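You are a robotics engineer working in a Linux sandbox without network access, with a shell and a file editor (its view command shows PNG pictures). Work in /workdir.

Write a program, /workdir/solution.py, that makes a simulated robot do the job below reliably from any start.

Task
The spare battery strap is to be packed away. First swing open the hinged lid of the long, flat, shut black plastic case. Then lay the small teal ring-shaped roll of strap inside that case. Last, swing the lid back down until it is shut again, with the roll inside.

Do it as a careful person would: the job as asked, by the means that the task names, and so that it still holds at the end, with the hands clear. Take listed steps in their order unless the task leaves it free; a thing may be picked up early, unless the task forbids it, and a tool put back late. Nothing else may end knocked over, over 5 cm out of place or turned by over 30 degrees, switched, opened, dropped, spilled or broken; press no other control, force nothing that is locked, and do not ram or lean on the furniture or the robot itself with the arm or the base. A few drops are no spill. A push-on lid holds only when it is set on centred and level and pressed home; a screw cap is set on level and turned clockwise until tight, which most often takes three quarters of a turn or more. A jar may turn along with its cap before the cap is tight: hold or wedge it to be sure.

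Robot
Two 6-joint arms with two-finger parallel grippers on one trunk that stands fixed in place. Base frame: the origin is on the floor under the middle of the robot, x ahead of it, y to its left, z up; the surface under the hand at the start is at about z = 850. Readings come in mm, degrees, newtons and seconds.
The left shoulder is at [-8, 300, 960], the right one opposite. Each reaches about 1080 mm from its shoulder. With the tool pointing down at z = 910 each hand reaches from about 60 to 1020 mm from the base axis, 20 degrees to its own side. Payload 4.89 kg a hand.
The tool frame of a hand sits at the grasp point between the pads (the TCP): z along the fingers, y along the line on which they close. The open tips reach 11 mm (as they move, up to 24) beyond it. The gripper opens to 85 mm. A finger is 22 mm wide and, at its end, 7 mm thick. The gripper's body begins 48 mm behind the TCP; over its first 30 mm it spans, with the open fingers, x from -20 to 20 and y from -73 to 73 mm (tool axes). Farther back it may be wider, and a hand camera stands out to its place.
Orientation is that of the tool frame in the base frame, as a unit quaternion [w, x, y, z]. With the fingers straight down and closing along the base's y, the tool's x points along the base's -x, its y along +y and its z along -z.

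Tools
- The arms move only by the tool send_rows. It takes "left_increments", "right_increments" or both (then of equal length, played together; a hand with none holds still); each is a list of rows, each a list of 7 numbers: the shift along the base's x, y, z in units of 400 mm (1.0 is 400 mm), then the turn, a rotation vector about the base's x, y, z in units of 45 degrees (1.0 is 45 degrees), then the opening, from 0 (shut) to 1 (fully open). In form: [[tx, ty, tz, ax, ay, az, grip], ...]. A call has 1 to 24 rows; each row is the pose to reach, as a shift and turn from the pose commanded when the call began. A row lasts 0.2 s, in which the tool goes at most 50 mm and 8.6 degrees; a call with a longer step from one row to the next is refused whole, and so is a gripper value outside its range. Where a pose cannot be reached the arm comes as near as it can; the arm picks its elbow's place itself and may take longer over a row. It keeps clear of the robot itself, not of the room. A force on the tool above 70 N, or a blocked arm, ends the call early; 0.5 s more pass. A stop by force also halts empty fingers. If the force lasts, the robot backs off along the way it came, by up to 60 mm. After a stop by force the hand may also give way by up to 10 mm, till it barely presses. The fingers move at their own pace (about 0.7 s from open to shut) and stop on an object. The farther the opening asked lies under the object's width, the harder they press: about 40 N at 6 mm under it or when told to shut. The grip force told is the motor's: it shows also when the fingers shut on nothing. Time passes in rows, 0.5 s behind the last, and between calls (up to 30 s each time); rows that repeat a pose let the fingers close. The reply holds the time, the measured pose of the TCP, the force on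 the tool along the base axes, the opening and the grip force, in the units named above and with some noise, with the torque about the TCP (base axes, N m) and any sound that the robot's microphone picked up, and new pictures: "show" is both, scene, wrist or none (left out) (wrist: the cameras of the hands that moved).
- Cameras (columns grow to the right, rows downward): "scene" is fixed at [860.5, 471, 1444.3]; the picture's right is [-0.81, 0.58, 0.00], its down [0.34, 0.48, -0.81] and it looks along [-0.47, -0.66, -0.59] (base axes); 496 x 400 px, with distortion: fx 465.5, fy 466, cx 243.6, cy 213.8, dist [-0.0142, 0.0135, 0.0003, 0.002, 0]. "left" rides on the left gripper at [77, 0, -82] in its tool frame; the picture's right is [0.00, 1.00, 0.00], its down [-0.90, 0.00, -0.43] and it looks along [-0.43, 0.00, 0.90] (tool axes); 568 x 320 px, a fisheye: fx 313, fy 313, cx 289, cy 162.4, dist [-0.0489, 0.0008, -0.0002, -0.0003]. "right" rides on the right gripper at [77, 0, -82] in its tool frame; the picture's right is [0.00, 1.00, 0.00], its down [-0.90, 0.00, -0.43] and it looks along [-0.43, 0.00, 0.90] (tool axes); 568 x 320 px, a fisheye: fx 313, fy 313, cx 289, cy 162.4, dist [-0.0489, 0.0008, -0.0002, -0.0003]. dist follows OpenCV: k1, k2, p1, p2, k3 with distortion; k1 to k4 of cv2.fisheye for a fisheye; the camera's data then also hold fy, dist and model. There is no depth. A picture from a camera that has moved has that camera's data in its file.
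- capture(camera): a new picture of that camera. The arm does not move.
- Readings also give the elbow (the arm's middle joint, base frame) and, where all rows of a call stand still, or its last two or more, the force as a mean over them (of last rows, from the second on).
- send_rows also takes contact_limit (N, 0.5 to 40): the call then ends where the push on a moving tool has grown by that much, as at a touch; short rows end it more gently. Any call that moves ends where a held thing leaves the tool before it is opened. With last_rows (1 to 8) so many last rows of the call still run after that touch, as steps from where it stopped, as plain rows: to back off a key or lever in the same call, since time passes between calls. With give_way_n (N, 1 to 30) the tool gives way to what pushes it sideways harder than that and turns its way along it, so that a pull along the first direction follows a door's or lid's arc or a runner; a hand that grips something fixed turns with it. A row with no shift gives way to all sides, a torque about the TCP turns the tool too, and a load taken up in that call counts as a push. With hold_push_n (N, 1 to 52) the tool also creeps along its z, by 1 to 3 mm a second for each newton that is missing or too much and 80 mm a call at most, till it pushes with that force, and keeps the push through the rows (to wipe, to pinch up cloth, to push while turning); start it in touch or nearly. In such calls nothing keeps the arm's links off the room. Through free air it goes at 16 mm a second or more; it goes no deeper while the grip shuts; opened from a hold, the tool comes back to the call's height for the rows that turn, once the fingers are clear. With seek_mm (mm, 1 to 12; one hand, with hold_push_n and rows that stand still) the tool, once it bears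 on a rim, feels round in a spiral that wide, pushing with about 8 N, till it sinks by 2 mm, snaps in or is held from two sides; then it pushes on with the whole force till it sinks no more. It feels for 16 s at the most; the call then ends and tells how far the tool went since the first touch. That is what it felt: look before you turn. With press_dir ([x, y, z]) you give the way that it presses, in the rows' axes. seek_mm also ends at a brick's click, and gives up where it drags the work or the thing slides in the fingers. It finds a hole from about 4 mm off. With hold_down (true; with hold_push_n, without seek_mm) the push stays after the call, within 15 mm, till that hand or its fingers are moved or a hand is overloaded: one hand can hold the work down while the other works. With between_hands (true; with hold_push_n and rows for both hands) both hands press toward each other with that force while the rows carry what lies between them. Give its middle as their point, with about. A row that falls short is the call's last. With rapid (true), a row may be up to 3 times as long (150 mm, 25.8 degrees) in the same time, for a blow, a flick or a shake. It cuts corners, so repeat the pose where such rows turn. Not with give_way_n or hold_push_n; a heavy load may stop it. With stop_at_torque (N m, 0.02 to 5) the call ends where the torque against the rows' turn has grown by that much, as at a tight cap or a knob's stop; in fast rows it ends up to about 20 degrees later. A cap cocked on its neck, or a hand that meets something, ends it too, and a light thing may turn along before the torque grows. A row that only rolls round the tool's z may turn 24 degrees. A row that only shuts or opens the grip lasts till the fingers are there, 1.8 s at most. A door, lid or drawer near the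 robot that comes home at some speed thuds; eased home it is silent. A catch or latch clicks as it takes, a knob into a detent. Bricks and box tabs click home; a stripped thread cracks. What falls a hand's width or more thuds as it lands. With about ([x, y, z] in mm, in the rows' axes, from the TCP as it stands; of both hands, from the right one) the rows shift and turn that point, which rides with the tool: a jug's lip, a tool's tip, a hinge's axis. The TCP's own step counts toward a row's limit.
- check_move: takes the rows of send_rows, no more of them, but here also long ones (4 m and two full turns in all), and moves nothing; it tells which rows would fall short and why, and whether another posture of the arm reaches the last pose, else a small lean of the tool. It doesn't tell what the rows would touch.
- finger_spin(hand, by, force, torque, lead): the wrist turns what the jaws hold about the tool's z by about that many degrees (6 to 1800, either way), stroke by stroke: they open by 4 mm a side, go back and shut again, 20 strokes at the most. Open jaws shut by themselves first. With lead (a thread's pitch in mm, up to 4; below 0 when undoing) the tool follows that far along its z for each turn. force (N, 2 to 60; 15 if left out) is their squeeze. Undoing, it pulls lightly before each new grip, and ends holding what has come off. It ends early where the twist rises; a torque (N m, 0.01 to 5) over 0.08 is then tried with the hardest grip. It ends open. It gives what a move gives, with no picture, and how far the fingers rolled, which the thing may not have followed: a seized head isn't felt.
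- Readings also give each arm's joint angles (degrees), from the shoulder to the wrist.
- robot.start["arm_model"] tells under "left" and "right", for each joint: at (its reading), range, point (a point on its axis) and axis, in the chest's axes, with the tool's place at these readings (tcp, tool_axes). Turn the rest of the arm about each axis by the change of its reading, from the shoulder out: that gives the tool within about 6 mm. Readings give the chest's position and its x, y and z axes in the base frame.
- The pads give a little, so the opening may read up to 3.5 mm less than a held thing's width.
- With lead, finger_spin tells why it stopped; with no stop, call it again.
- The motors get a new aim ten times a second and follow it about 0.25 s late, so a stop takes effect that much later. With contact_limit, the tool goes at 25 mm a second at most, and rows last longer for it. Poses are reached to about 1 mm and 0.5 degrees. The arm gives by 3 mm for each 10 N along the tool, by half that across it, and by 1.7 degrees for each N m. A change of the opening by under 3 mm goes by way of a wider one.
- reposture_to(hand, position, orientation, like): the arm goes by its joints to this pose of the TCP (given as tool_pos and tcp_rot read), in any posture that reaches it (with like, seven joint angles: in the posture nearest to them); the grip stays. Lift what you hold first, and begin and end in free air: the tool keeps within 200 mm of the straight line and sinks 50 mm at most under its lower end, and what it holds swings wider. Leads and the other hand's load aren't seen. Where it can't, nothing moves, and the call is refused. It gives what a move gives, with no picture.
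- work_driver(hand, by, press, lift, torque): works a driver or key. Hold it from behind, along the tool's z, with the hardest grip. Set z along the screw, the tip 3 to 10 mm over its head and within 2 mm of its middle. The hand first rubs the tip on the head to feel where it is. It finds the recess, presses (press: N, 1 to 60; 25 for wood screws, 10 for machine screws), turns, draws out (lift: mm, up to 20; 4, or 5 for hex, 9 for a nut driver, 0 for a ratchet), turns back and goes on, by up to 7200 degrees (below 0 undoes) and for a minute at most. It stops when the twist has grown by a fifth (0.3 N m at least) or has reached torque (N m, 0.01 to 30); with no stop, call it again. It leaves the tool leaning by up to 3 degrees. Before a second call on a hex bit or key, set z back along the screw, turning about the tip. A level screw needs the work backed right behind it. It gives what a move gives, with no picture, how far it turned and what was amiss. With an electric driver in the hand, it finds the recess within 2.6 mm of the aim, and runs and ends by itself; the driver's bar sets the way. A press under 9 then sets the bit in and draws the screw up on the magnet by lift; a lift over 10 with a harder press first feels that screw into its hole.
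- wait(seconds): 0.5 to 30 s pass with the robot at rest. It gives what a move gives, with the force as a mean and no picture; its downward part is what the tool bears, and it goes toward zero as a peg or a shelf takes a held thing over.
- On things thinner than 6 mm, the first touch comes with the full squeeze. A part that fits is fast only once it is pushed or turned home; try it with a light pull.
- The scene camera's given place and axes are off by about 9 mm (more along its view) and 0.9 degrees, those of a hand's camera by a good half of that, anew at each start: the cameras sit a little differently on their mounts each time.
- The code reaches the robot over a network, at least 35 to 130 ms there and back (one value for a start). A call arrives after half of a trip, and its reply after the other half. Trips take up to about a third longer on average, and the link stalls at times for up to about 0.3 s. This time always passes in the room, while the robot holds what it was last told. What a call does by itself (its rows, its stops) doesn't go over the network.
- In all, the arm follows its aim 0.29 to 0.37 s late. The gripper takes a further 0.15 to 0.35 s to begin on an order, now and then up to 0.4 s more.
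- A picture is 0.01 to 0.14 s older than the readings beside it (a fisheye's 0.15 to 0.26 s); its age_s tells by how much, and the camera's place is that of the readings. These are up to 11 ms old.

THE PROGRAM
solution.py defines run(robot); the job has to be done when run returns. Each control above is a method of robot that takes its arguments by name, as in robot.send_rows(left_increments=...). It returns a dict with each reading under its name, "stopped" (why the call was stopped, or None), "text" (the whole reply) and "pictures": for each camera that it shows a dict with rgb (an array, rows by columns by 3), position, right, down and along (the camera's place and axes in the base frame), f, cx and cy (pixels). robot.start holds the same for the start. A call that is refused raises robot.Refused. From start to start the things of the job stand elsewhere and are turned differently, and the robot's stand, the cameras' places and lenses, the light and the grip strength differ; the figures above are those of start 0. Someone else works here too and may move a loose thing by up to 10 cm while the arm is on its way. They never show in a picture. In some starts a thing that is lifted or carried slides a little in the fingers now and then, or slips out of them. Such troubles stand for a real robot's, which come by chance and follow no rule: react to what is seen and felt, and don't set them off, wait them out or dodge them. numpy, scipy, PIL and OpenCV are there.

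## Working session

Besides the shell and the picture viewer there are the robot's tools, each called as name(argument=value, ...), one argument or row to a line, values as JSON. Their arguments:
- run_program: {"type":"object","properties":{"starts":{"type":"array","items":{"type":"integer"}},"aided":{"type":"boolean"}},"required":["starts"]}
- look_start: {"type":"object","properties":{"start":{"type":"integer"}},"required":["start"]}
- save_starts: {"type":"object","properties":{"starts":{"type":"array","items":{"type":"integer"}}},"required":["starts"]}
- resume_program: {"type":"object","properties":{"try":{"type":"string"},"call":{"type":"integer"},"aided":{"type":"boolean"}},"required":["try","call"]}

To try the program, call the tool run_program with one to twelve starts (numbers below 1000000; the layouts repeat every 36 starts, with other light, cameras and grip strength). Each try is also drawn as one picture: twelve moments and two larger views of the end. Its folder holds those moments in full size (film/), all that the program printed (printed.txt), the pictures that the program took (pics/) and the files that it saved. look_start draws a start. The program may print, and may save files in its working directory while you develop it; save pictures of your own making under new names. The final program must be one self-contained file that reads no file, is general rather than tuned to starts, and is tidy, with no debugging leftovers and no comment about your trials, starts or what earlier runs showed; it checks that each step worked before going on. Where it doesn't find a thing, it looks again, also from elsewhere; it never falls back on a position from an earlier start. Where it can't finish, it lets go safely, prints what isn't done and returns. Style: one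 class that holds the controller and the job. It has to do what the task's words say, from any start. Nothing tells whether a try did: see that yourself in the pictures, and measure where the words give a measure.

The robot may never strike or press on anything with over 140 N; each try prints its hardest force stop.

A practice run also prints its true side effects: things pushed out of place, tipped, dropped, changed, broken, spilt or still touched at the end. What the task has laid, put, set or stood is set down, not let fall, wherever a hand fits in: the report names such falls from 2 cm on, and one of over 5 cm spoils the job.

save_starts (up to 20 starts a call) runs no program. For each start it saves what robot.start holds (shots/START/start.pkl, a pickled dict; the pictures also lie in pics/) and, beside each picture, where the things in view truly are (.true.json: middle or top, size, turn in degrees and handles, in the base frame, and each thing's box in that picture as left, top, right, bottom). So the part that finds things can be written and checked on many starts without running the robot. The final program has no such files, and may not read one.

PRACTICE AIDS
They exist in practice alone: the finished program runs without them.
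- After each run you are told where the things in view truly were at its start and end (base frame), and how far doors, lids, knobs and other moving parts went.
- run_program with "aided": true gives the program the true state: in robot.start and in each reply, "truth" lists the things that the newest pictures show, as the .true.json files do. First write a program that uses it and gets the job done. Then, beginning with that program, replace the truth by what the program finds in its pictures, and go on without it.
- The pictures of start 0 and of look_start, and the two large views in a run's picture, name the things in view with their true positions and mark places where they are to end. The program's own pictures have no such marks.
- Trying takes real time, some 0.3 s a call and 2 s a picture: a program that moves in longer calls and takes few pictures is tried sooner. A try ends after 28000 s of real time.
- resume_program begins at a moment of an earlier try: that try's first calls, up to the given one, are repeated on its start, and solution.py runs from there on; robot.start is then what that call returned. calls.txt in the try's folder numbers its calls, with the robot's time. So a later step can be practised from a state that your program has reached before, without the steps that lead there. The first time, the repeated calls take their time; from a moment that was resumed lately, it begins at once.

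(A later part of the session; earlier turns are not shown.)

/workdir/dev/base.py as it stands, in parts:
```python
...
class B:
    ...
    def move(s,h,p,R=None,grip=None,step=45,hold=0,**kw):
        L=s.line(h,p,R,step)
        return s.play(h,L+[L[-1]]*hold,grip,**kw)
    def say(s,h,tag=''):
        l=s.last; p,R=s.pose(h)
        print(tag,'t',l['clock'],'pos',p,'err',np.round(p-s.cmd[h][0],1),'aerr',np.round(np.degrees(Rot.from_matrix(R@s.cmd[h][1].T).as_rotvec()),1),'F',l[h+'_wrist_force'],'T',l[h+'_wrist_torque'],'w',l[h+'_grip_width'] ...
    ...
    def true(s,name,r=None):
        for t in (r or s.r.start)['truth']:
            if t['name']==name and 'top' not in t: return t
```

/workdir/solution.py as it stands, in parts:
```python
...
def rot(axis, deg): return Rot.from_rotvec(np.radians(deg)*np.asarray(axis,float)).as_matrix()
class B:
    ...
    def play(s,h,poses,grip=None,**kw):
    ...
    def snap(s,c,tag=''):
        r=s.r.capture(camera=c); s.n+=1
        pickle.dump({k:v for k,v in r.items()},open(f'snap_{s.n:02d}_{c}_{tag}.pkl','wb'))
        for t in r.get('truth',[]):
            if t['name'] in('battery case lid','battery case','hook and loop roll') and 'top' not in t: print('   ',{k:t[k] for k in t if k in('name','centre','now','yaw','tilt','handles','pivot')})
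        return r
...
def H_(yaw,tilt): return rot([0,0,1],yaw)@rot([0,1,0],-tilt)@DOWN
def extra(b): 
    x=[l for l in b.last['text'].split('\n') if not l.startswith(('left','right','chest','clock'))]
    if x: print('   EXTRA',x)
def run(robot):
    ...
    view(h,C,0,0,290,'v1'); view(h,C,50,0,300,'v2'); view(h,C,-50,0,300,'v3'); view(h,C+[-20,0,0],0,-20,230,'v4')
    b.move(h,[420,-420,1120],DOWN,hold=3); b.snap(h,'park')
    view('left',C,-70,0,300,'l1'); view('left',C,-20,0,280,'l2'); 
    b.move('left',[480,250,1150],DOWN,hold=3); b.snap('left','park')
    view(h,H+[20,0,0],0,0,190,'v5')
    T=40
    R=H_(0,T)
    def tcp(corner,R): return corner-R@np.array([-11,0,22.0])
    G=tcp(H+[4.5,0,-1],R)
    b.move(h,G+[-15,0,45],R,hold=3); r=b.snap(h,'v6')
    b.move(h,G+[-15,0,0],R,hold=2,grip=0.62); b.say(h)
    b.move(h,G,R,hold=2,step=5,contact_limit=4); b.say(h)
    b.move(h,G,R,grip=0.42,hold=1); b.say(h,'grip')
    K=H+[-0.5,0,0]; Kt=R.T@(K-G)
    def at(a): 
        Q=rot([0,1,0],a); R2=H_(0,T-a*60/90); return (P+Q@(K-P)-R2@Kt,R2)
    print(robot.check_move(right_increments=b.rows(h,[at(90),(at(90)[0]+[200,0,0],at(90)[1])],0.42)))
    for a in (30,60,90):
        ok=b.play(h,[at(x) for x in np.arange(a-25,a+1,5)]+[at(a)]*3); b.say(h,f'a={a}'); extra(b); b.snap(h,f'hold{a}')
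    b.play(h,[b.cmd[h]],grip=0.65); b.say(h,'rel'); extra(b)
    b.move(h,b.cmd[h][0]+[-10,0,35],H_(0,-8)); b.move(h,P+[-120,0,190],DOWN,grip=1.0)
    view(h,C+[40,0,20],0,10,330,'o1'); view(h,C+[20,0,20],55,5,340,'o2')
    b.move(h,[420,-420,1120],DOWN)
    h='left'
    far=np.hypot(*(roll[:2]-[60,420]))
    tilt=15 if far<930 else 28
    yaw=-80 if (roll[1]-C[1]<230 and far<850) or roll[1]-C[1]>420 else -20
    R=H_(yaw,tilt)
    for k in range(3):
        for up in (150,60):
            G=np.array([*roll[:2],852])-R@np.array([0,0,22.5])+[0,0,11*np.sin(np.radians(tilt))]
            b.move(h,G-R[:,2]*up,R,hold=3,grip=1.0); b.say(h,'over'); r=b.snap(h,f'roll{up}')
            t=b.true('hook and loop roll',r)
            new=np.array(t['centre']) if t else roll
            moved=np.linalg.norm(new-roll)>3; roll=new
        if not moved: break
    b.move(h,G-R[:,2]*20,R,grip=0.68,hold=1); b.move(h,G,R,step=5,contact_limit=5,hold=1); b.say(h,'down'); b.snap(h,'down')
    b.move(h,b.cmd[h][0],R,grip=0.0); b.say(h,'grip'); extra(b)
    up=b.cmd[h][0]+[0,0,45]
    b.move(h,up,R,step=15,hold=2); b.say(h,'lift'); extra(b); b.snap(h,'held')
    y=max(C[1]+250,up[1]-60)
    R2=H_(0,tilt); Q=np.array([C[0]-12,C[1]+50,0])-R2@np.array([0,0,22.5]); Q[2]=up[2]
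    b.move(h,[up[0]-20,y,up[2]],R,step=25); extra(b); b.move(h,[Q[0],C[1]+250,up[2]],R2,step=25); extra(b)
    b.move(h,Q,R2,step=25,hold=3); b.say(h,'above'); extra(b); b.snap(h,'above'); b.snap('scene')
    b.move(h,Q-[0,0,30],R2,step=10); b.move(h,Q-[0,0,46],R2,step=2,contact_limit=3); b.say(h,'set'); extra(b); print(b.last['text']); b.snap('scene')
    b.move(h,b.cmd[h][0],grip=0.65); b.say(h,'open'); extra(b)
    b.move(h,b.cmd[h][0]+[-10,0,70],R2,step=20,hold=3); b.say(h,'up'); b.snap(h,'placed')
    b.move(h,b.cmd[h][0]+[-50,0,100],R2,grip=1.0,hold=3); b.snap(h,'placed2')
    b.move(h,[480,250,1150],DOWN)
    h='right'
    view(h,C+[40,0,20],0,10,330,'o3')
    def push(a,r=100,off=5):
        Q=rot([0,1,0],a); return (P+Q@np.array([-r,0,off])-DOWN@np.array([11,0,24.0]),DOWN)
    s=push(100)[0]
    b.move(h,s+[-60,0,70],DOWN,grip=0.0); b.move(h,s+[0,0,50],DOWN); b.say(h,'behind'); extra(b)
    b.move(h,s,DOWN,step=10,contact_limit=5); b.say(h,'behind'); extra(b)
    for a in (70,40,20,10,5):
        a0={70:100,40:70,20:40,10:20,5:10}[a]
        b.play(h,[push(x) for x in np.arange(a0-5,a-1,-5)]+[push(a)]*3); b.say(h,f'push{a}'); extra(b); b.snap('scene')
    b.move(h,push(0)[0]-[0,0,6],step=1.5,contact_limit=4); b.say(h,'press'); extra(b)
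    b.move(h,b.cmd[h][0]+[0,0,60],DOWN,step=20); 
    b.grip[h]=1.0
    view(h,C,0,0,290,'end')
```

run_program(
  starts=[10],
  aided=true,
)

```text
start 10: the program ran to its end; ended at 114 s after 82 calls; force stops 0; side effects: none; picture: runs/005_start10/film.png
truly, at the start (base frame, mm): battery case lid middle [669.0, -125.0, 888.0], turned to -0.0 degrees (shut 0.0, open 92.0); hook and loop roll middle [771.0, 172.0, 856.0], turned -143.0 degrees; battery case top [669.0, -125.0, 854.0], turned -90.0 degrees; pliers handle middle [489.0, 292.0, 858.0], turned to 0.0 degrees (shut 0.0, open 32.0); body clip middle [531.0, 404.0, 914.0], turned -65.0 degrees; hex driver middle [689.0, 267.0, 859.0], turned 1.0 degrees; right body post middle [536.0, 405.0, 909.0], turned to -0.0 degrees (shut -90.0, open 90.0); pliers middle [496.0, 323.0, 857.0], turned -153.0 degrees; left body post middle [626.0, 409.0, 909.0], turned to -0.0 degrees (shut -90.0, open 90.0); front wheel middle [478.0, 453.0, 896.0], turned -86.0 degrees; battery case middle [669.0, -125.0, 867.0], turned -90.0 degrees; transmitter power switch middle [807.0, -483.0, 1042.0], slid to 0.0 (shut 0.0, open 8.0); left steering knuckle middle [675.0, 465.0, 896.0], turned to 0.0 degrees (shut -14.0, open 14.0); front wheel middle [681.0, 465.0, 896.0], turned 94.0 degrees; steering wheel middle [765.0, -544.0, 1002.0], turned to 0.0 degrees (shut 0.0, open 35.0); pack C connector middle [756.0, -111.0, 879.0], turned to -0.0 degrees (shut 0.0, open 40.0)
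truly, at the end (base frame, mm): battery case lid middle [674.0, -125.0, 888.0], turned to -0.0 degrees (shut 0.0, open 92.0); hook and loop roll middle [715.0, 147.0, 856.0], turned -142.0 degrees; battery case top [674.0, -125.0, 854.0], turned -90.0 degrees; battery case middle [674.0, -125.0, 867.0], turned -90.0 degrees; pack C connector middle [756.0, -111.0, 879.0], turned to -0.0 degrees (shut 0.0, open 40.0); battery pack middle [757.0, -97.0, 869.0], turned -90.0 degrees; charging lead plug middle [765.0, -223.0, 853.0], turned 0.0 degrees; pliers handle middle [489.0, 292.0, 858.0], turned to 0.0 degrees (shut 0.0, open 32.0); pliers middle [496.0, 323.0, 857.0], turned -153.0 degrees; pack D connector middle [856.0, -111.0, 879.0], turned to -0.0 degrees (shut 0.0, open 40.0); battery pack middle [856.0, -97.0, 869.0], turned -90.0 degrees; body clip middle [624.0, 413.0, 914.0], turned -144.0 degrees; left body post middle [626.0, 409.0, 909.0], turned to -0.0 degrees (shut -90.0, open 90.0); hex driver middle [689.0, 267.0, 859.0], turned 1.0 degrees; black charging lead middle [826.0, -309.0, 854.0]; red charging lead middle [823.0, -315.0, 853.0]
truly, parts that move: battery case lid turns from 0 (shut) to 92 (open) degrees: -0 at the start, -0 to 88.2 on the way, -0 at the end; pliers handle turns from 0 (shut) to 32 (open) degrees: 0 at the start, 0 to 0 on the way, 0 at the end; right body post turns from -90 (shut) to 90 (open) degrees: -0 at the start, -0 to -0 on the way, -0 at the end; left body post turns from -90 (shut) to 90 (open) degrees: -0 at the start, -0 to -0 on the way, -0 at the end; transmitter power switch slides from 0 (shut) to 8 (open) mm: 0 at the start, 0 to 0 on the way, 0 at the end; left steering knuckle turns from -14 (shut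) to 14 (open) degrees: 0 at the start, 0 to 0 on the way, 0 at the end; steering wheel turns from 0 (shut) to 35 (open) degrees: 0 at the start, 0 to 0 on the way, 0 at the end; pack C connector turns from 0 (shut) to 40 (open) degrees: -0 at the start, -0 to -0 on the way, -0 at the end
w': -142.0, 'tilt': 0}
    {'name': 'battery case', 'centre': [674.0, -125.0, 867.0], 'yaw': -90.0, 'tilt': 0}
push20 t 104.3 pos [ 646.1 -123.1  948.6] err [-0.6  1.9 -1.3] aerr [0.3 0.2 0.1] F [-0.3, -0.8, 0.2] T [-0.03, -0.01, 0.0] w 0.0 gf 16.3 []
    {'name': 'battery case lid', 'centre': [677.0, -125.0, 907.0], 'handles': [[616.0, -125.0, 927.0]], 'pivot': [733.0, -124.0, 887.0], 'now': 18.7}
    {'name': 'hook and loop roll', 'centre': [715.0, 147.0, 856.0], 'yaw': -142.0, 'tilt': 0}
    {'name': 'battery case', 'centre': [674.0, -125.0, 867.0], 'yaw': -90.0, 'tilt': 0}
push10 t 106.3 pos [ 641.5 -123.5  932. ] err [ 0.1  1.5 -1.3] aerr [0.3 0.2 0.1] F [-0.5, 0.2, 0.4] T [-0.03, -0.01, 0.0] w 0.0 gf 16.7 []
    {'name': 'battery case lid', 'centre': [675.0, -125.0, 897.0], 'handles': [[611.0, -125.0, 907.0]], 'pivot': [733.0, -124.0, 887.0], 'now': 9.4}
    {'name': 'hook and loop roll', 'centre': [715.0, 147.0, 856.0], 'yaw': -142.0, 'tilt': 0}
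    {'name': 'battery case', 'centre': [674.0, -125.0, 867.0], 'yaw': -90.0, 'tilt': 0}
push5 t 108.0 pos [ 640.6 -123.2  924. ] err [ 0.8  1.8 -0.7] aerr [0.3 0.2 0.1] F [0.7, 1.0, -0.2] T [0.04, 0.0, 0.01] w 0.0 gf 17.0 []
    {'name': 'battery case lid', 'centre': [674.0, -125.0, 893.0], 'handles': [[610.0, -125.0, 898.0]], 'pivot': [733.0, -124.0, 887.0], 'now': 4.9}
    {'name': 'hook and loop roll', 'centre': [715.0, 147.0, 856.0], 'yaw': -142.0, 'tilt': 0}
    {'name': 'battery case', 'centre': [674.0, -125.0, 867.0], 'yaw': -90.0, 'tilt': 0}
STOP stopped in row 9 (right hand): the force on the tool changed by as much as was asked; the commanded pose now lies on the row's line, as far along as the tool got
press t 110.6 pos [ 639.9 -123.1  914.9] err [0. 0. 0.] aerr [0. 0. 0.] F [0.2, 0.1, 0.4] T [0.01, -0.02, -0.01] w 0.0 gf 10.9 [('heard', 'thud')]
   EXTRA ['heard: thud', "stopped in row 9 (right hand): the force on the tool changed by as much as was asked; the commanded pose now lies on the row's line, as far along as the tool got"]
end t 114.0 pos [ 620.6 -124.4 1071.3] err [-0.7  0.6  1.3] aerr [-0.1 -0.2  0.1] F [0.5, 0.6, -0.3] T [0.01, -0.03, -0.01] w 85.6 gf 0.1 []
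    {'name': 'battery case lid', 'centre': [674.0, -125.0, 888.0], 'handles': [[609.0, -125.0, 887.0]], 'pivot': [733.0, -124.0, 887.0], 'now': -0.0}
    {'name': 'hook and loop roll', 'centre': [715.0, 147.0, 856.0], 'yaw': -142.0, 'tilt': 0}
    {'name': 'battery case', 'centre': [674.0, -125.0, 867.0], 'yaw': -90.0, 'tilt': 0}
```

```bash
cd /workdir/runs/005_start10; cat > /workdir/dev/short.py <<'E'
import sys,ast,re
cur=[];prev=None
for l in open(sys.argv[1]):
    l=l.rstrip()
    if l.strip().startswith("{'name'"):
        d=ast.literal_eval(l.strip()); cur.append(f"{d['name'][-4:]}:{d.get('now',d['centre'])}"); continue
    if cur:
        s=' '.join(dict.fromkeys(cur))
        if s!=prev: print('      ',s)
        prev=s; cur=[]
    if l.startswith(('left','right','chest','clock')): continue
    print(re.sub(r' (aerr|T) \[.*?\]','',l)[:700])
E
python3 /workdir/dev/short.py printed.txt
```

```text
v1 t 4.0 pos [ 621.4 -124.6 1069.1] err [ 0.1  0.4 -0.9] F [0.1, 0.1, -0.8] w 85.3 gf 0.0 []
        lid:-0.0 roll:[771.0, 172.0, 856.0] case:[669.0, -125.0, 867.0]
v2 t 6.9 pos [ 636.  -164.3 1078.6] err [ 0.4  0.5 -0.4] F [-0.9, -0.3, -0.3] w 85.3 gf 0.1 []
v3 t 11.0 pos [ 635.2  -84.4 1079.5] err [-0.4  0.8  0.5] F [-0.3, -0.4, 0.4] w 85.3 gf 0.0 []
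v4 t 13.9 pos [ 672.2 -124.7 1015.6] err [ 1.   0.3 -0.4] F [0.4, 0.7, -0.3] w 85.3 gf 0.1 []
l1 t 20.6 pos [ 650.7  -76.4 1079.1] err [-0.5 -0.3  0.1] F [-0.7, -0.2, -0.4] w 85.4 gf 0.0 []
l2 t 23.5 pos [ 628.7 -109.6 1061.2] err [0.5 0.6 0.2] F [-0.1, -0.5, 0.3] w 85.4 gf 0.0 []
v5 t 30.2 pos [ 620.7 -125.4  975.9] err [ 1.4 -0.4 -0.1] F [0.5, 0.7, 0.1] w 85.3 gf 0.0 []
 t 34.2 pos [ 571.5 -124.3  895.8] err [0.6 0.7 0. ] F [0.0, -0.2, 0.8] w 53.4 gf 0.1 []
 t 36.0 pos [ 585.2 -124.8  895.8] err [-0.7  0.2  0. ] F [-0.7, -0.6, 0.0] w 53.4 gf 0.0 []
grip t 37.6 pos [ 585.3 -124.9  895.7] err [-0.6  0.1 -0.1] F [-0.7, 0.1, 0.3] w 40.1 gf 10.7 []
{'stopped': None, 'text': 'right hand would fall short: row 2 (row 2: joint 3 at its end (1 is at the shoulder); short by 150.0 mm and 0.0 degrees; no clear posture reaches the last pose from here)', 'right hand would fall short': 'row 2 (row 2: joint 3 at its end (1 is at the shoulder); short by 150.0 mm and 0.0 degrees; no clear posture reaches the last pose from here)', 'truth': [{'name': 'battery case lid', 'centre': [669.0, -125.0, 888.0], 'handles': [[604.0, -125.0, 887.0]], 'moves': 'turns', 'axis': [0.0, 1.0, 0.0], 'pivot': [728.0, -125.0, 887.0], 'now': -0.0, 'shut_open': [0.0, 92.0]}, {'name': 'hook and loop roll', 'centre': [771.0, 172.0, 856.0], 'size': [38.0, 38.0, 12.0], 'yaw':
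a=30 t 40.3 pos [ 606.7 -124.9  964.1] err [0.  0.1 0.6] F [0.6, -0.1, -2.2] w 40.1 gf 10.9 []
        lid:30.1 roll:[771.0, 172.0, 856.0] case:[670.0, -125.0, 867.0]
a=60 t 43.0 pos [ 657.9 -125.3 1013.9] err [-0.  -0.3  1.1] F [-0.3, -0.8, -0.2] w 40.1 gf 10.7 []
        lid:60.0 roll:[771.0, 172.0, 856.0] case:[670.0, -125.0, 867.0]
a=90 t 45.8 pos [ 727.4 -124.6 1032.6] err [0.6 0.4 1.5] F [-0.2, -0.6, -1.5] w 40.1 gf 10.6 []
        lid:88.2 roll:[771.0, 172.0, 856.0] case:[674.0, -125.0, 867.0]
rel t 47.7 pos [ 727.4 -124.6 1032.6] err [0.6 0.4 1.5] F [-0.1, 0.0, 0.0] w 56.3 gf 0.1 []
o1 t 52.1 pos [ 607.6 -125.3 1111.6] err [-0.2 -0.3  0.1] F [0.9, -0.4, -0.1] w 85.1 gf 0.1 []
o2 t 55.0 pos [ 637.9 -197.  1128.4] err [-0.4  0.5  0.3] F [0.0, 0.0, -0.4] w 85.1 gf 0.0 []
over t 60.1 pos [ 729.2  189.1 1022.4] err [0.2 1.8 0.9] F [-0.5, 0.3, 0.4] w 85.4 gf 0.1 []
        lid:88.2 roll:[771.0, 172.0, 856.0]
over t 62.0 pos [750.  179.7 935.3] err [-0.9  0.4  0.8] F [-0.1, 0.7, -0.3] w 85.4 gf 0.0 []
down t 65.1 pos [765.2 174.  876.4] err [-0.3  0.  -0.2] F [0.3, -0.5, -0.6] w 58.4 gf 0.1 []
        lid:88.2 roll:[715.0, 147.0, 856.0]
grip t 66.8 pos [765.2 174.  876.5] err [-0.3  0.  -0.1] F [-0.9, -0.2, -0.8] w 0.0 gf 16.9 []
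lift t 68.6 pos [765.3 173.3 922.2] err [-0.2 -0.7  0.6] F [0.3, 0.1, 0.0] w 0.0 gf 16.5 []
above t 74.7 pos [652.4 -75.1 921.3] err [ 1.2 -0.1 -0.3] F [-0.2, 1.2, -0.6] w 0.0 gf 16.7 []
        lid:88.2 roll:[715.0, 147.0, 856.0] case:[674.0, -125.0, 867.0]
STOP stopped in row 8 (left hand): the force on the tool changed by as much as was asked; the commanded pose now lies on the row's line, as far along as the tool got
set t 78.8 pos [650.4 -75.  879.9] err [0. 0. 0.] F [-0.4, -0.3, 0.7] w 0.0 gf 10.9 []
   EXTRA ["stopped in row 8 (left hand): the force on the tool changed by as much as was asked; the commanded pose now lies on the row's line, as far along as the tool got"]
stopped in row 8 (left hand): the force on the tool changed by as much as was asked; the commanded pose now lies on the row's line, as far along as the tool got
open t 80.7 pos [650.3 -75.  880. ] err [-0.1  0.   0.1] F [0.3, -0.2, -0.1] w 55.3 gf 0.1 []
up t 82.9 pos [641.  -74.9 948.5] err [ 0.6  0.1 -1.4] F [-1.1, -0.6, -0.2] w 55.3 gf 0.0 []
o3 t 90.6 pos [ 609.1 -122.5 1111.9] err [1.3 2.5 0.4] F [-0.2, 0.2, 1.1] w 85.1 gf 0.0 []
behind t 93.9 pos [ 762.2 -124.4 1057.7] err [ 0.9  0.6 -0.9] F [0.0, -0.1, 0.1] w 0.0 gf 17.5 []
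behind t 96.7 pos [ 762.3 -123.3 1007.9] err [ 1.   1.7 -0.7] F [-0.5, -0.6, 0.6] w 0.0 gf 17.2 []
push70 t 99.3 pos [ 710.2 -123.7 1005.6] err [ 0.7  1.3 -1.1] F [0.8, -0.6, 0.2] w 0.0 gf 16.1 []
        lid:68.0 roll:[715.0, 147.0, 856.0] case:[674.0, -125.0, 867.0]
push40 t 102.0 pos [ 665.9 -124.2  977.7] err [ 0.3  0.8 -1.4] F [0.0, -1.2, -0.6] w 0.0 gf 16.8 []
        lid:38.2 roll:[715.0, 147.0, 856.0] case:[674.0, -125.0, 867.0]
push20 t 104.3 pos [ 646.1 -123.1  948.6] err [-0.6  1.9 -1.3] F [-0.3, -0.8, 0.2] w 0.0 gf 16.3 []
        lid:18.7 roll:[715.0, 147.0, 856.0] case:[674.0, -125.0, 867.0]
push10 t 106.3 pos [ 641.5 -123.5  932. ] err [ 0.1  1.5 -1.3] F [-0.5, 0.2, 0.4] w 0.0 gf 16.7 []
        lid:9.4 roll:[715.0, 147.0, 856.0] case:[674.0, -125.0, 867.0]
push5 t 108.0 pos [ 640.6 -123.2  924. ] err [ 0.8  1.8 -0.7] F [0.7, 1.0, -0.2] w 0.0 gf 17.0 []
        lid:4.9 roll:[715.0, 147.0, 856.0] case:[674.0, -125.0, 867.0]
STOP stopped in row 9 (right hand): the force on the tool changed by as much as was asked; the commanded pose now lies on the row's line, as far along as the tool got
press t 110.6 pos [ 639.9 -123.1  914.9] err [0. 0. 0.] F [0.2, 0.1, 0.4] w 0.0 gf 10.9 [('heard', 'thud')]
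   EXTRA ['heard: thud', "stopped in row 9 (right hand): the force on the tool changed by as much as was asked; the commanded pose now lies on the row's line, as far along as the tool got"]
end t 114.0 pos [ 620.6 -124.4 1071.3] err [-0.7  0.6  1.3] F [0.5, 0.6, -0.3] w 85.6 gf 0.1 []
```

View /workdir/runs/005_start10/film.png

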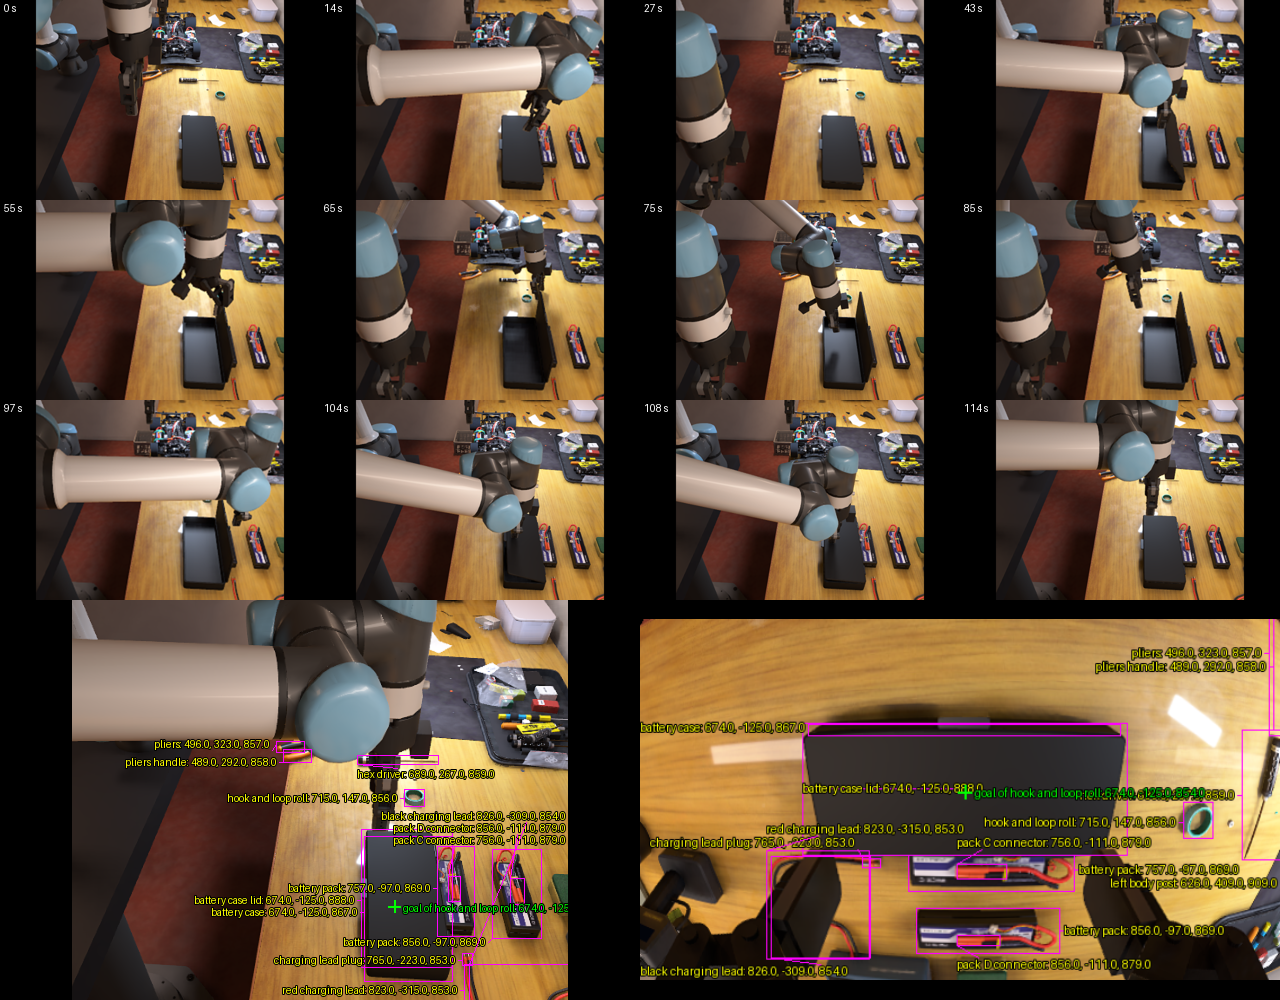

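```bash
cd /workdir; tail -12 runs/005_start10/calls.txt; cp solution.py dev/aided1.py; cat dev/base.py > solution.py; cat >> solution.py <<'E'
def run(robot):
    b=B(robot); h='right'; b.grip[h]=0.0
    b.say(h)
    p=b.cmd[h][0].copy()
    for k in range(1,12):
        ok=b.move(h,p-[0,0,k],step=0.5,hold=3); b.say(h,str(k)); print('  mean',b.last.get('right_mean force')); r=robot.capture(camera='scene'); print('  lid',b.true('battery case lid',r)['now'])
E
```

```text
71 102.0 s send_rows
72 102.2 s capture
73 104.3 s send_rows
74 104.5 s capture
75 106.3 s send_rows
76 106.4 s capture
77 108.0 s send_rows
78 108.2 s capture
79 110.6 s send_rows
80 112.0 s send_rows
81 114.0 s send_rows
82 114.1 s capture
```

resume_program(
  try="runs/005_start10",
  call=77,
  aided=true,
)

```text
start 10: the program ran to its end; ended at 129 s after 22 calls; force stops 0; side effects: pack case lid is still touched; picture: runs/006_start10/film.png
truly, at the start (base frame, mm): battery case lid middle [669.0, -125.0, 888.0], turned to -0.0 degrees (shut 0.0, open 92.0); hook and loop roll middle [771.0, 172.0, 856.0], turned -143.0 degrees; battery case top [669.0, -125.0, 854.0], turned -90.0 degrees; pliers handle middle [489.0, 292.0, 858.0], turned to 0.0 degrees (shut 0.0, open 32.0); body clip middle [531.0, 404.0, 914.0], turned -65.0 degrees; hex driver middle [689.0, 267.0, 859.0], turned 1.0 degrees; right body post middle [536.0, 405.0, 909.0], turned to -0.0 degrees (shut -90.0, open 90.0); pliers middle [496.0, 323.0, 857.0], turned -153.0 degrees; left body post middle [626.0, 409.0, 909.0], turned to -0.0 degrees (shut -90.0, open 90.0); front wheel middle [478.0, 453.0, 896.0], turned -86.0 degrees; battery case middle [669.0, -125.0, 867.0],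 turned -90.0 degrees; transmitter power switch middle [807.0, -483.0, 1042.0], slid to 0.0 (shut 0.0, open 8.0); left steering knuckle middle [675.0, 465.0, 896.0], turned to 0.0 degrees (shut -14.0, open 14.0); front wheel middle [681.0, 465.0, 896.0], turned 94.0 degrees; steering wheel middle [765.0, -544.0, 1002.0], turned to 0.0 degrees (shut 0.0, open 35.0); pack C connector middle [756.0, -111.0, 879.0], turned to -0.0 degrees (shut 0.0, open 40.0)
truly, at the end (base frame, mm): battery case lid middle [674.0, -125.0, 888.0], turned to -0.0 degrees (shut 0.0, open 92.0); hook and loop roll middle [715.0, 147.0, 856.0], turned -142.0 degrees; battery case top [674.0, -125.0, 854.0], turned -90.0 degrees; battery case middle [674.0, -125.0, 867.0], turned -90.0 degrees; pack C connector middle [756.0, -111.0, 879.0], turned to -0.0 degrees (shut 0.0, open 40.0); battery pack middle [757.0, -97.0, 869.0], turned -90.0 degrees; charging lead plug middle [765.0, -223.0, 853.0], turned 0.0 degrees; pack D connector middle [856.0, -111.0, 879.0], turned to -0.0 degrees (shut 0.0, open 40.0); battery pack middle [856.0, -97.0, 869.0], turned -90.0 degrees; black charging lead middle [826.0, -309.0, 854.0]; red charging lead middle [823.0, -315.0, 853.0]; right body post middle [536.0, 405.0, 909.0], turned to -0.0 degrees (shut -90.0, open 90.0); pliers handle middle [489.0, 292.0, 858.0], turned to 0.0 degrees (shut 0.0, open 32.0); pliers middle [496.0, 323.0, 857.0], turned -153.0 degrees; left body post middle [626.0, 409.0, 909.0], turned to -0.0 degrees (shut -90.0, open 90.0); front wheel middle [478.0, 453.0, 896.0], turned -86.0 degrees
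truly, parts that move: battery case lid turns from 0 (shut) to 92 (open) degrees: -0 at the start, -0 to 88.2 on the way, -0 at the end; pliers handle turns from 0 (shut) to 32 (open) degrees: 0 at the start, 0 to 0 on the way, 0 at the end; right body post turns from -90 (shut) to 90 (open) degrees: -0 at the start, -0 to -0 on the way, -0 at the end; left body post turns from -90 (shut) to 90 (open) degrees: -0 at the start, -0 to -0 on the way, -0 at the end; transmitter power switch slides from 0 (shut) to 8 (open) mm: 0 at the start, 0 to 0 on the way, 0 at the end; left steering knuckle turns from -14 (shut) to 14 (open) degrees: 0 at the start, 0 to 0 on the way, 0 at the end; steering wheel turns from 0 (shut) to 35 (open) degrees: 0 at the start, 0 to 0 on the way, 0 at the end; pack C connector turns from 0 (shut) to 40 (open) degrees: -0 at the start, -0 to -0 on the way, -0 at the end
 t 108.0 pos [ 640.7 -123.2  923.9] err [0. 0. 0.] aerr [0. 0. 0.] F [-0.1, 0.0, -0.2] T [0.03, -0.01, -0.01] w 0.0 gf 16.9 []
1 t 109.8 pos [ 640.7 -123.4  922.9] err [ 0.  -0.2  0. ] aerr [0. 0. 0.] F [-0.1, 0.1, -0.2] T [0.02, -0.01, 0.02] w 0.0 gf 16.8 []
  mean [0.01, -0.07, -0.01]
  lid 4.4
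2 t 111.7 pos [ 640.6 -123.3  921.9] err [-0.1 -0.1  0. ] aerr [0. 0. 0.] F [-0.6, 0.0, -0.9] T [-0.03, 0.0, 0.01] w 0.0 gf 16.9 []
  mean [-0.12, -0.09, 0.07]
  lid 3.8
3 t 113.7 pos [ 640.6 -123.3  920.6] err [-0.1 -0.1 -0.3] aerr [0. 0. 0.] F [0.3, -0.3, 0.8] T [0.02, 0.03, 0.0] w 0.0 gf 16.9 []
  mean [-0.09, 0.13, -0.02]
  lid 3.3
4 t 115.6 pos [ 640.6 -123.3  919.8] err [-0.1 -0.1 -0.1] aerr [0. 0. 0.] F [0.1, -0.4, 1.1] T [-0.02, -0.04, -0.01] w 0.0 gf 17.0 []
  mean [-0.06, -0.1, 0.01]
  lid 2.7
5 t 117.5 pos [ 640.7 -123.4  918.9] err [ 0.  -0.2  0. ] aerr [0. 0. 0.] F [0.4, 0.7, -0.3] T [0.0, 0.01, 0.05] w 0.0 gf 17.2 []
  mean [-0.28, -0.31, 0.16]
  lid 2.2
6 t 119.4 pos [ 640.6 -123.4  917.9] err [-0.1 -0.2  0. ] aerr [0. 0. 0.] F [-0.4, 0.0, 0.9] T [-0.02, -0.01, 0.03] w 0.0 gf 17.1 []
  mean [-0.08, -0.23, -0.32]
  lid 1.6
7 t 121.3 pos [ 640.6 -123.4  916.8] err [-0.1 -0.2 -0.1] aerr [0. 0. 0.] F [-0.7, 0.5, -0.4] T [-0.04, -0.03, -0.03] w 0.0 gf 16.9 []
  mean [0.07, 0.13, 0.11]
  lid 1.0
8 t 123.3 pos [ 640.7 -123.4  915.8] err [ 0.  -0.2 -0.1] aerr [0. 0. 0.] F [0.0, 0.1, 0.2] T [0.02, -0.01, 0.02] w 0.0 gf 16.9 []
  mean [0.02, 0.16, 0.04]
  lid 0.5
9 t 125.2 pos [ 640.7 -123.   915. ] err [0.  0.2 0.1] aerr [0. 0. 0.] F [-0.2, -0.4, 0.8] T [0.01, -0.05, -0.03] w 0.0 gf 11.5 []
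  mean [0.11, -0.12, 0.18]
  lid -0.0
10 t 127.1 pos [ 640.7 -123.8  914.7] err [ 0.  -0.6  0.8] aerr [ 0.1 -0.1 -0. ] F [-0.1, 1.1, 3.6] T [0.05, -0.05, 0.01] w 0.0 gf 10.8 []
  mean [-0.37, 1.07, 2.37]
  lid -0.0
11 t 129.1 pos [ 640.6 -123.8  914.7] err [-0.1 -0.6  1.8] aerr [ 0.  -0.2 -0. ] F [1.7, 1.2, 4.1] T [0.0, -0.08, -0.03] w 0.0 gf 11.1 []
  mean [2.19, 0.7, 4.06]
  lid -0.0
```

```bash
cd /workdir; python3 - <<'E'
s=open('dev/aided1.py').read()
a=s.index("    K=H+[-0.5,0,0]"); e=s.index("    b.play(h,[b.cmd[h]],grip=0.65); b.say(h,'rel')")
s=s[:a]+'''    def swing(d):
        p0,R0=b.cmd[h]
        L=[(P+rot([0,1,0],a)@(p0-P),rot([0,1,0],a)@R0) for a in np.linspace(0,d,11)[1:]]
        b.play(h,L+[L[-1]]*3); b.say(h,f'swung{d}'); extra(b); b.snap(h,f'hold{d}')
    swing(50)
    b.play(h,[b.cmd[h]],grip=0.62)
    out=rot([0,1,0],50)@np.array([-1.0,0,0]); R=H_(0,40); G=P+out*(120.5+22.3)
    b.move(h,b.cmd[h][0]+out*8); b.move(h,G+out*8,R); b.move(h,G,R,hold=2,step=4); b.move(h,G,R,grip=0.42); b.say(h,'regrip')
    swing(39)
'''+s[e:]
s=s.replace("H+[4.5,0,-1]","H+[3.5,0,-1]").replace("H_(0,-8))","H_(0,0))")
a=s.index("    for k in range(3):\n        for up"); e=s.index("    b.move(h,b.cmd[h][0],R,grip=0.0); b.say(h,'grip')")
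s=s[:a]+'''    for k in range(3):
        for up in (150,60,0):
            G=np.array([*roll[:2],852])-R@np.array([0,0,22.5])+[0,0,11*np.sin(np.radians(tilt))]
            if up: b.move(h,G-R[:,2]*up,R,hold=3,grip=1.0)
            else: b.move(h,G-R[:,2]*20,R,grip=0.68,hold=1); b.move(h,G,R,step=5,contact_limit=5,hold=1)
            b.say(h,f'over{up}'); extra(b); r=b.snap(h,f'roll{up}')
            t=b.true('hook and loop roll',r)
            new=np.array(t['centre']) if t else roll
            moved=np.linalg.norm(new-roll)>3 or not t; roll=new
            if moved and up<100: break
        if not moved: break
'''+s[e:]
s=s.replace("for a in (70,40,20,10,5):\n        a0={70:100,40:70,20:40,10:20,5:10}[a]","for a in (50,5):\n        a0={50:100,5:50}[a]")
s=s.replace("b.move(h,push(0)[0]-[0,0,6],step=1.5","b.move(h,push(0)[0]-[0,0,3],step=0.6")
s=s.replace(" extra(b); print(b.last['text']); b.snap('scene')"," extra(b); b.snap(h,'set')").replace("b.snap(h,'above'); b.snap('scene')","b.snap(h,'above')")
s+="    print('.'*2500)\n".replace("'.'*2500","' '*3000")
open('solution.py','w').write(s); open('dev/aided2.py','w').write(s)
E
```

```text
(no output)
```

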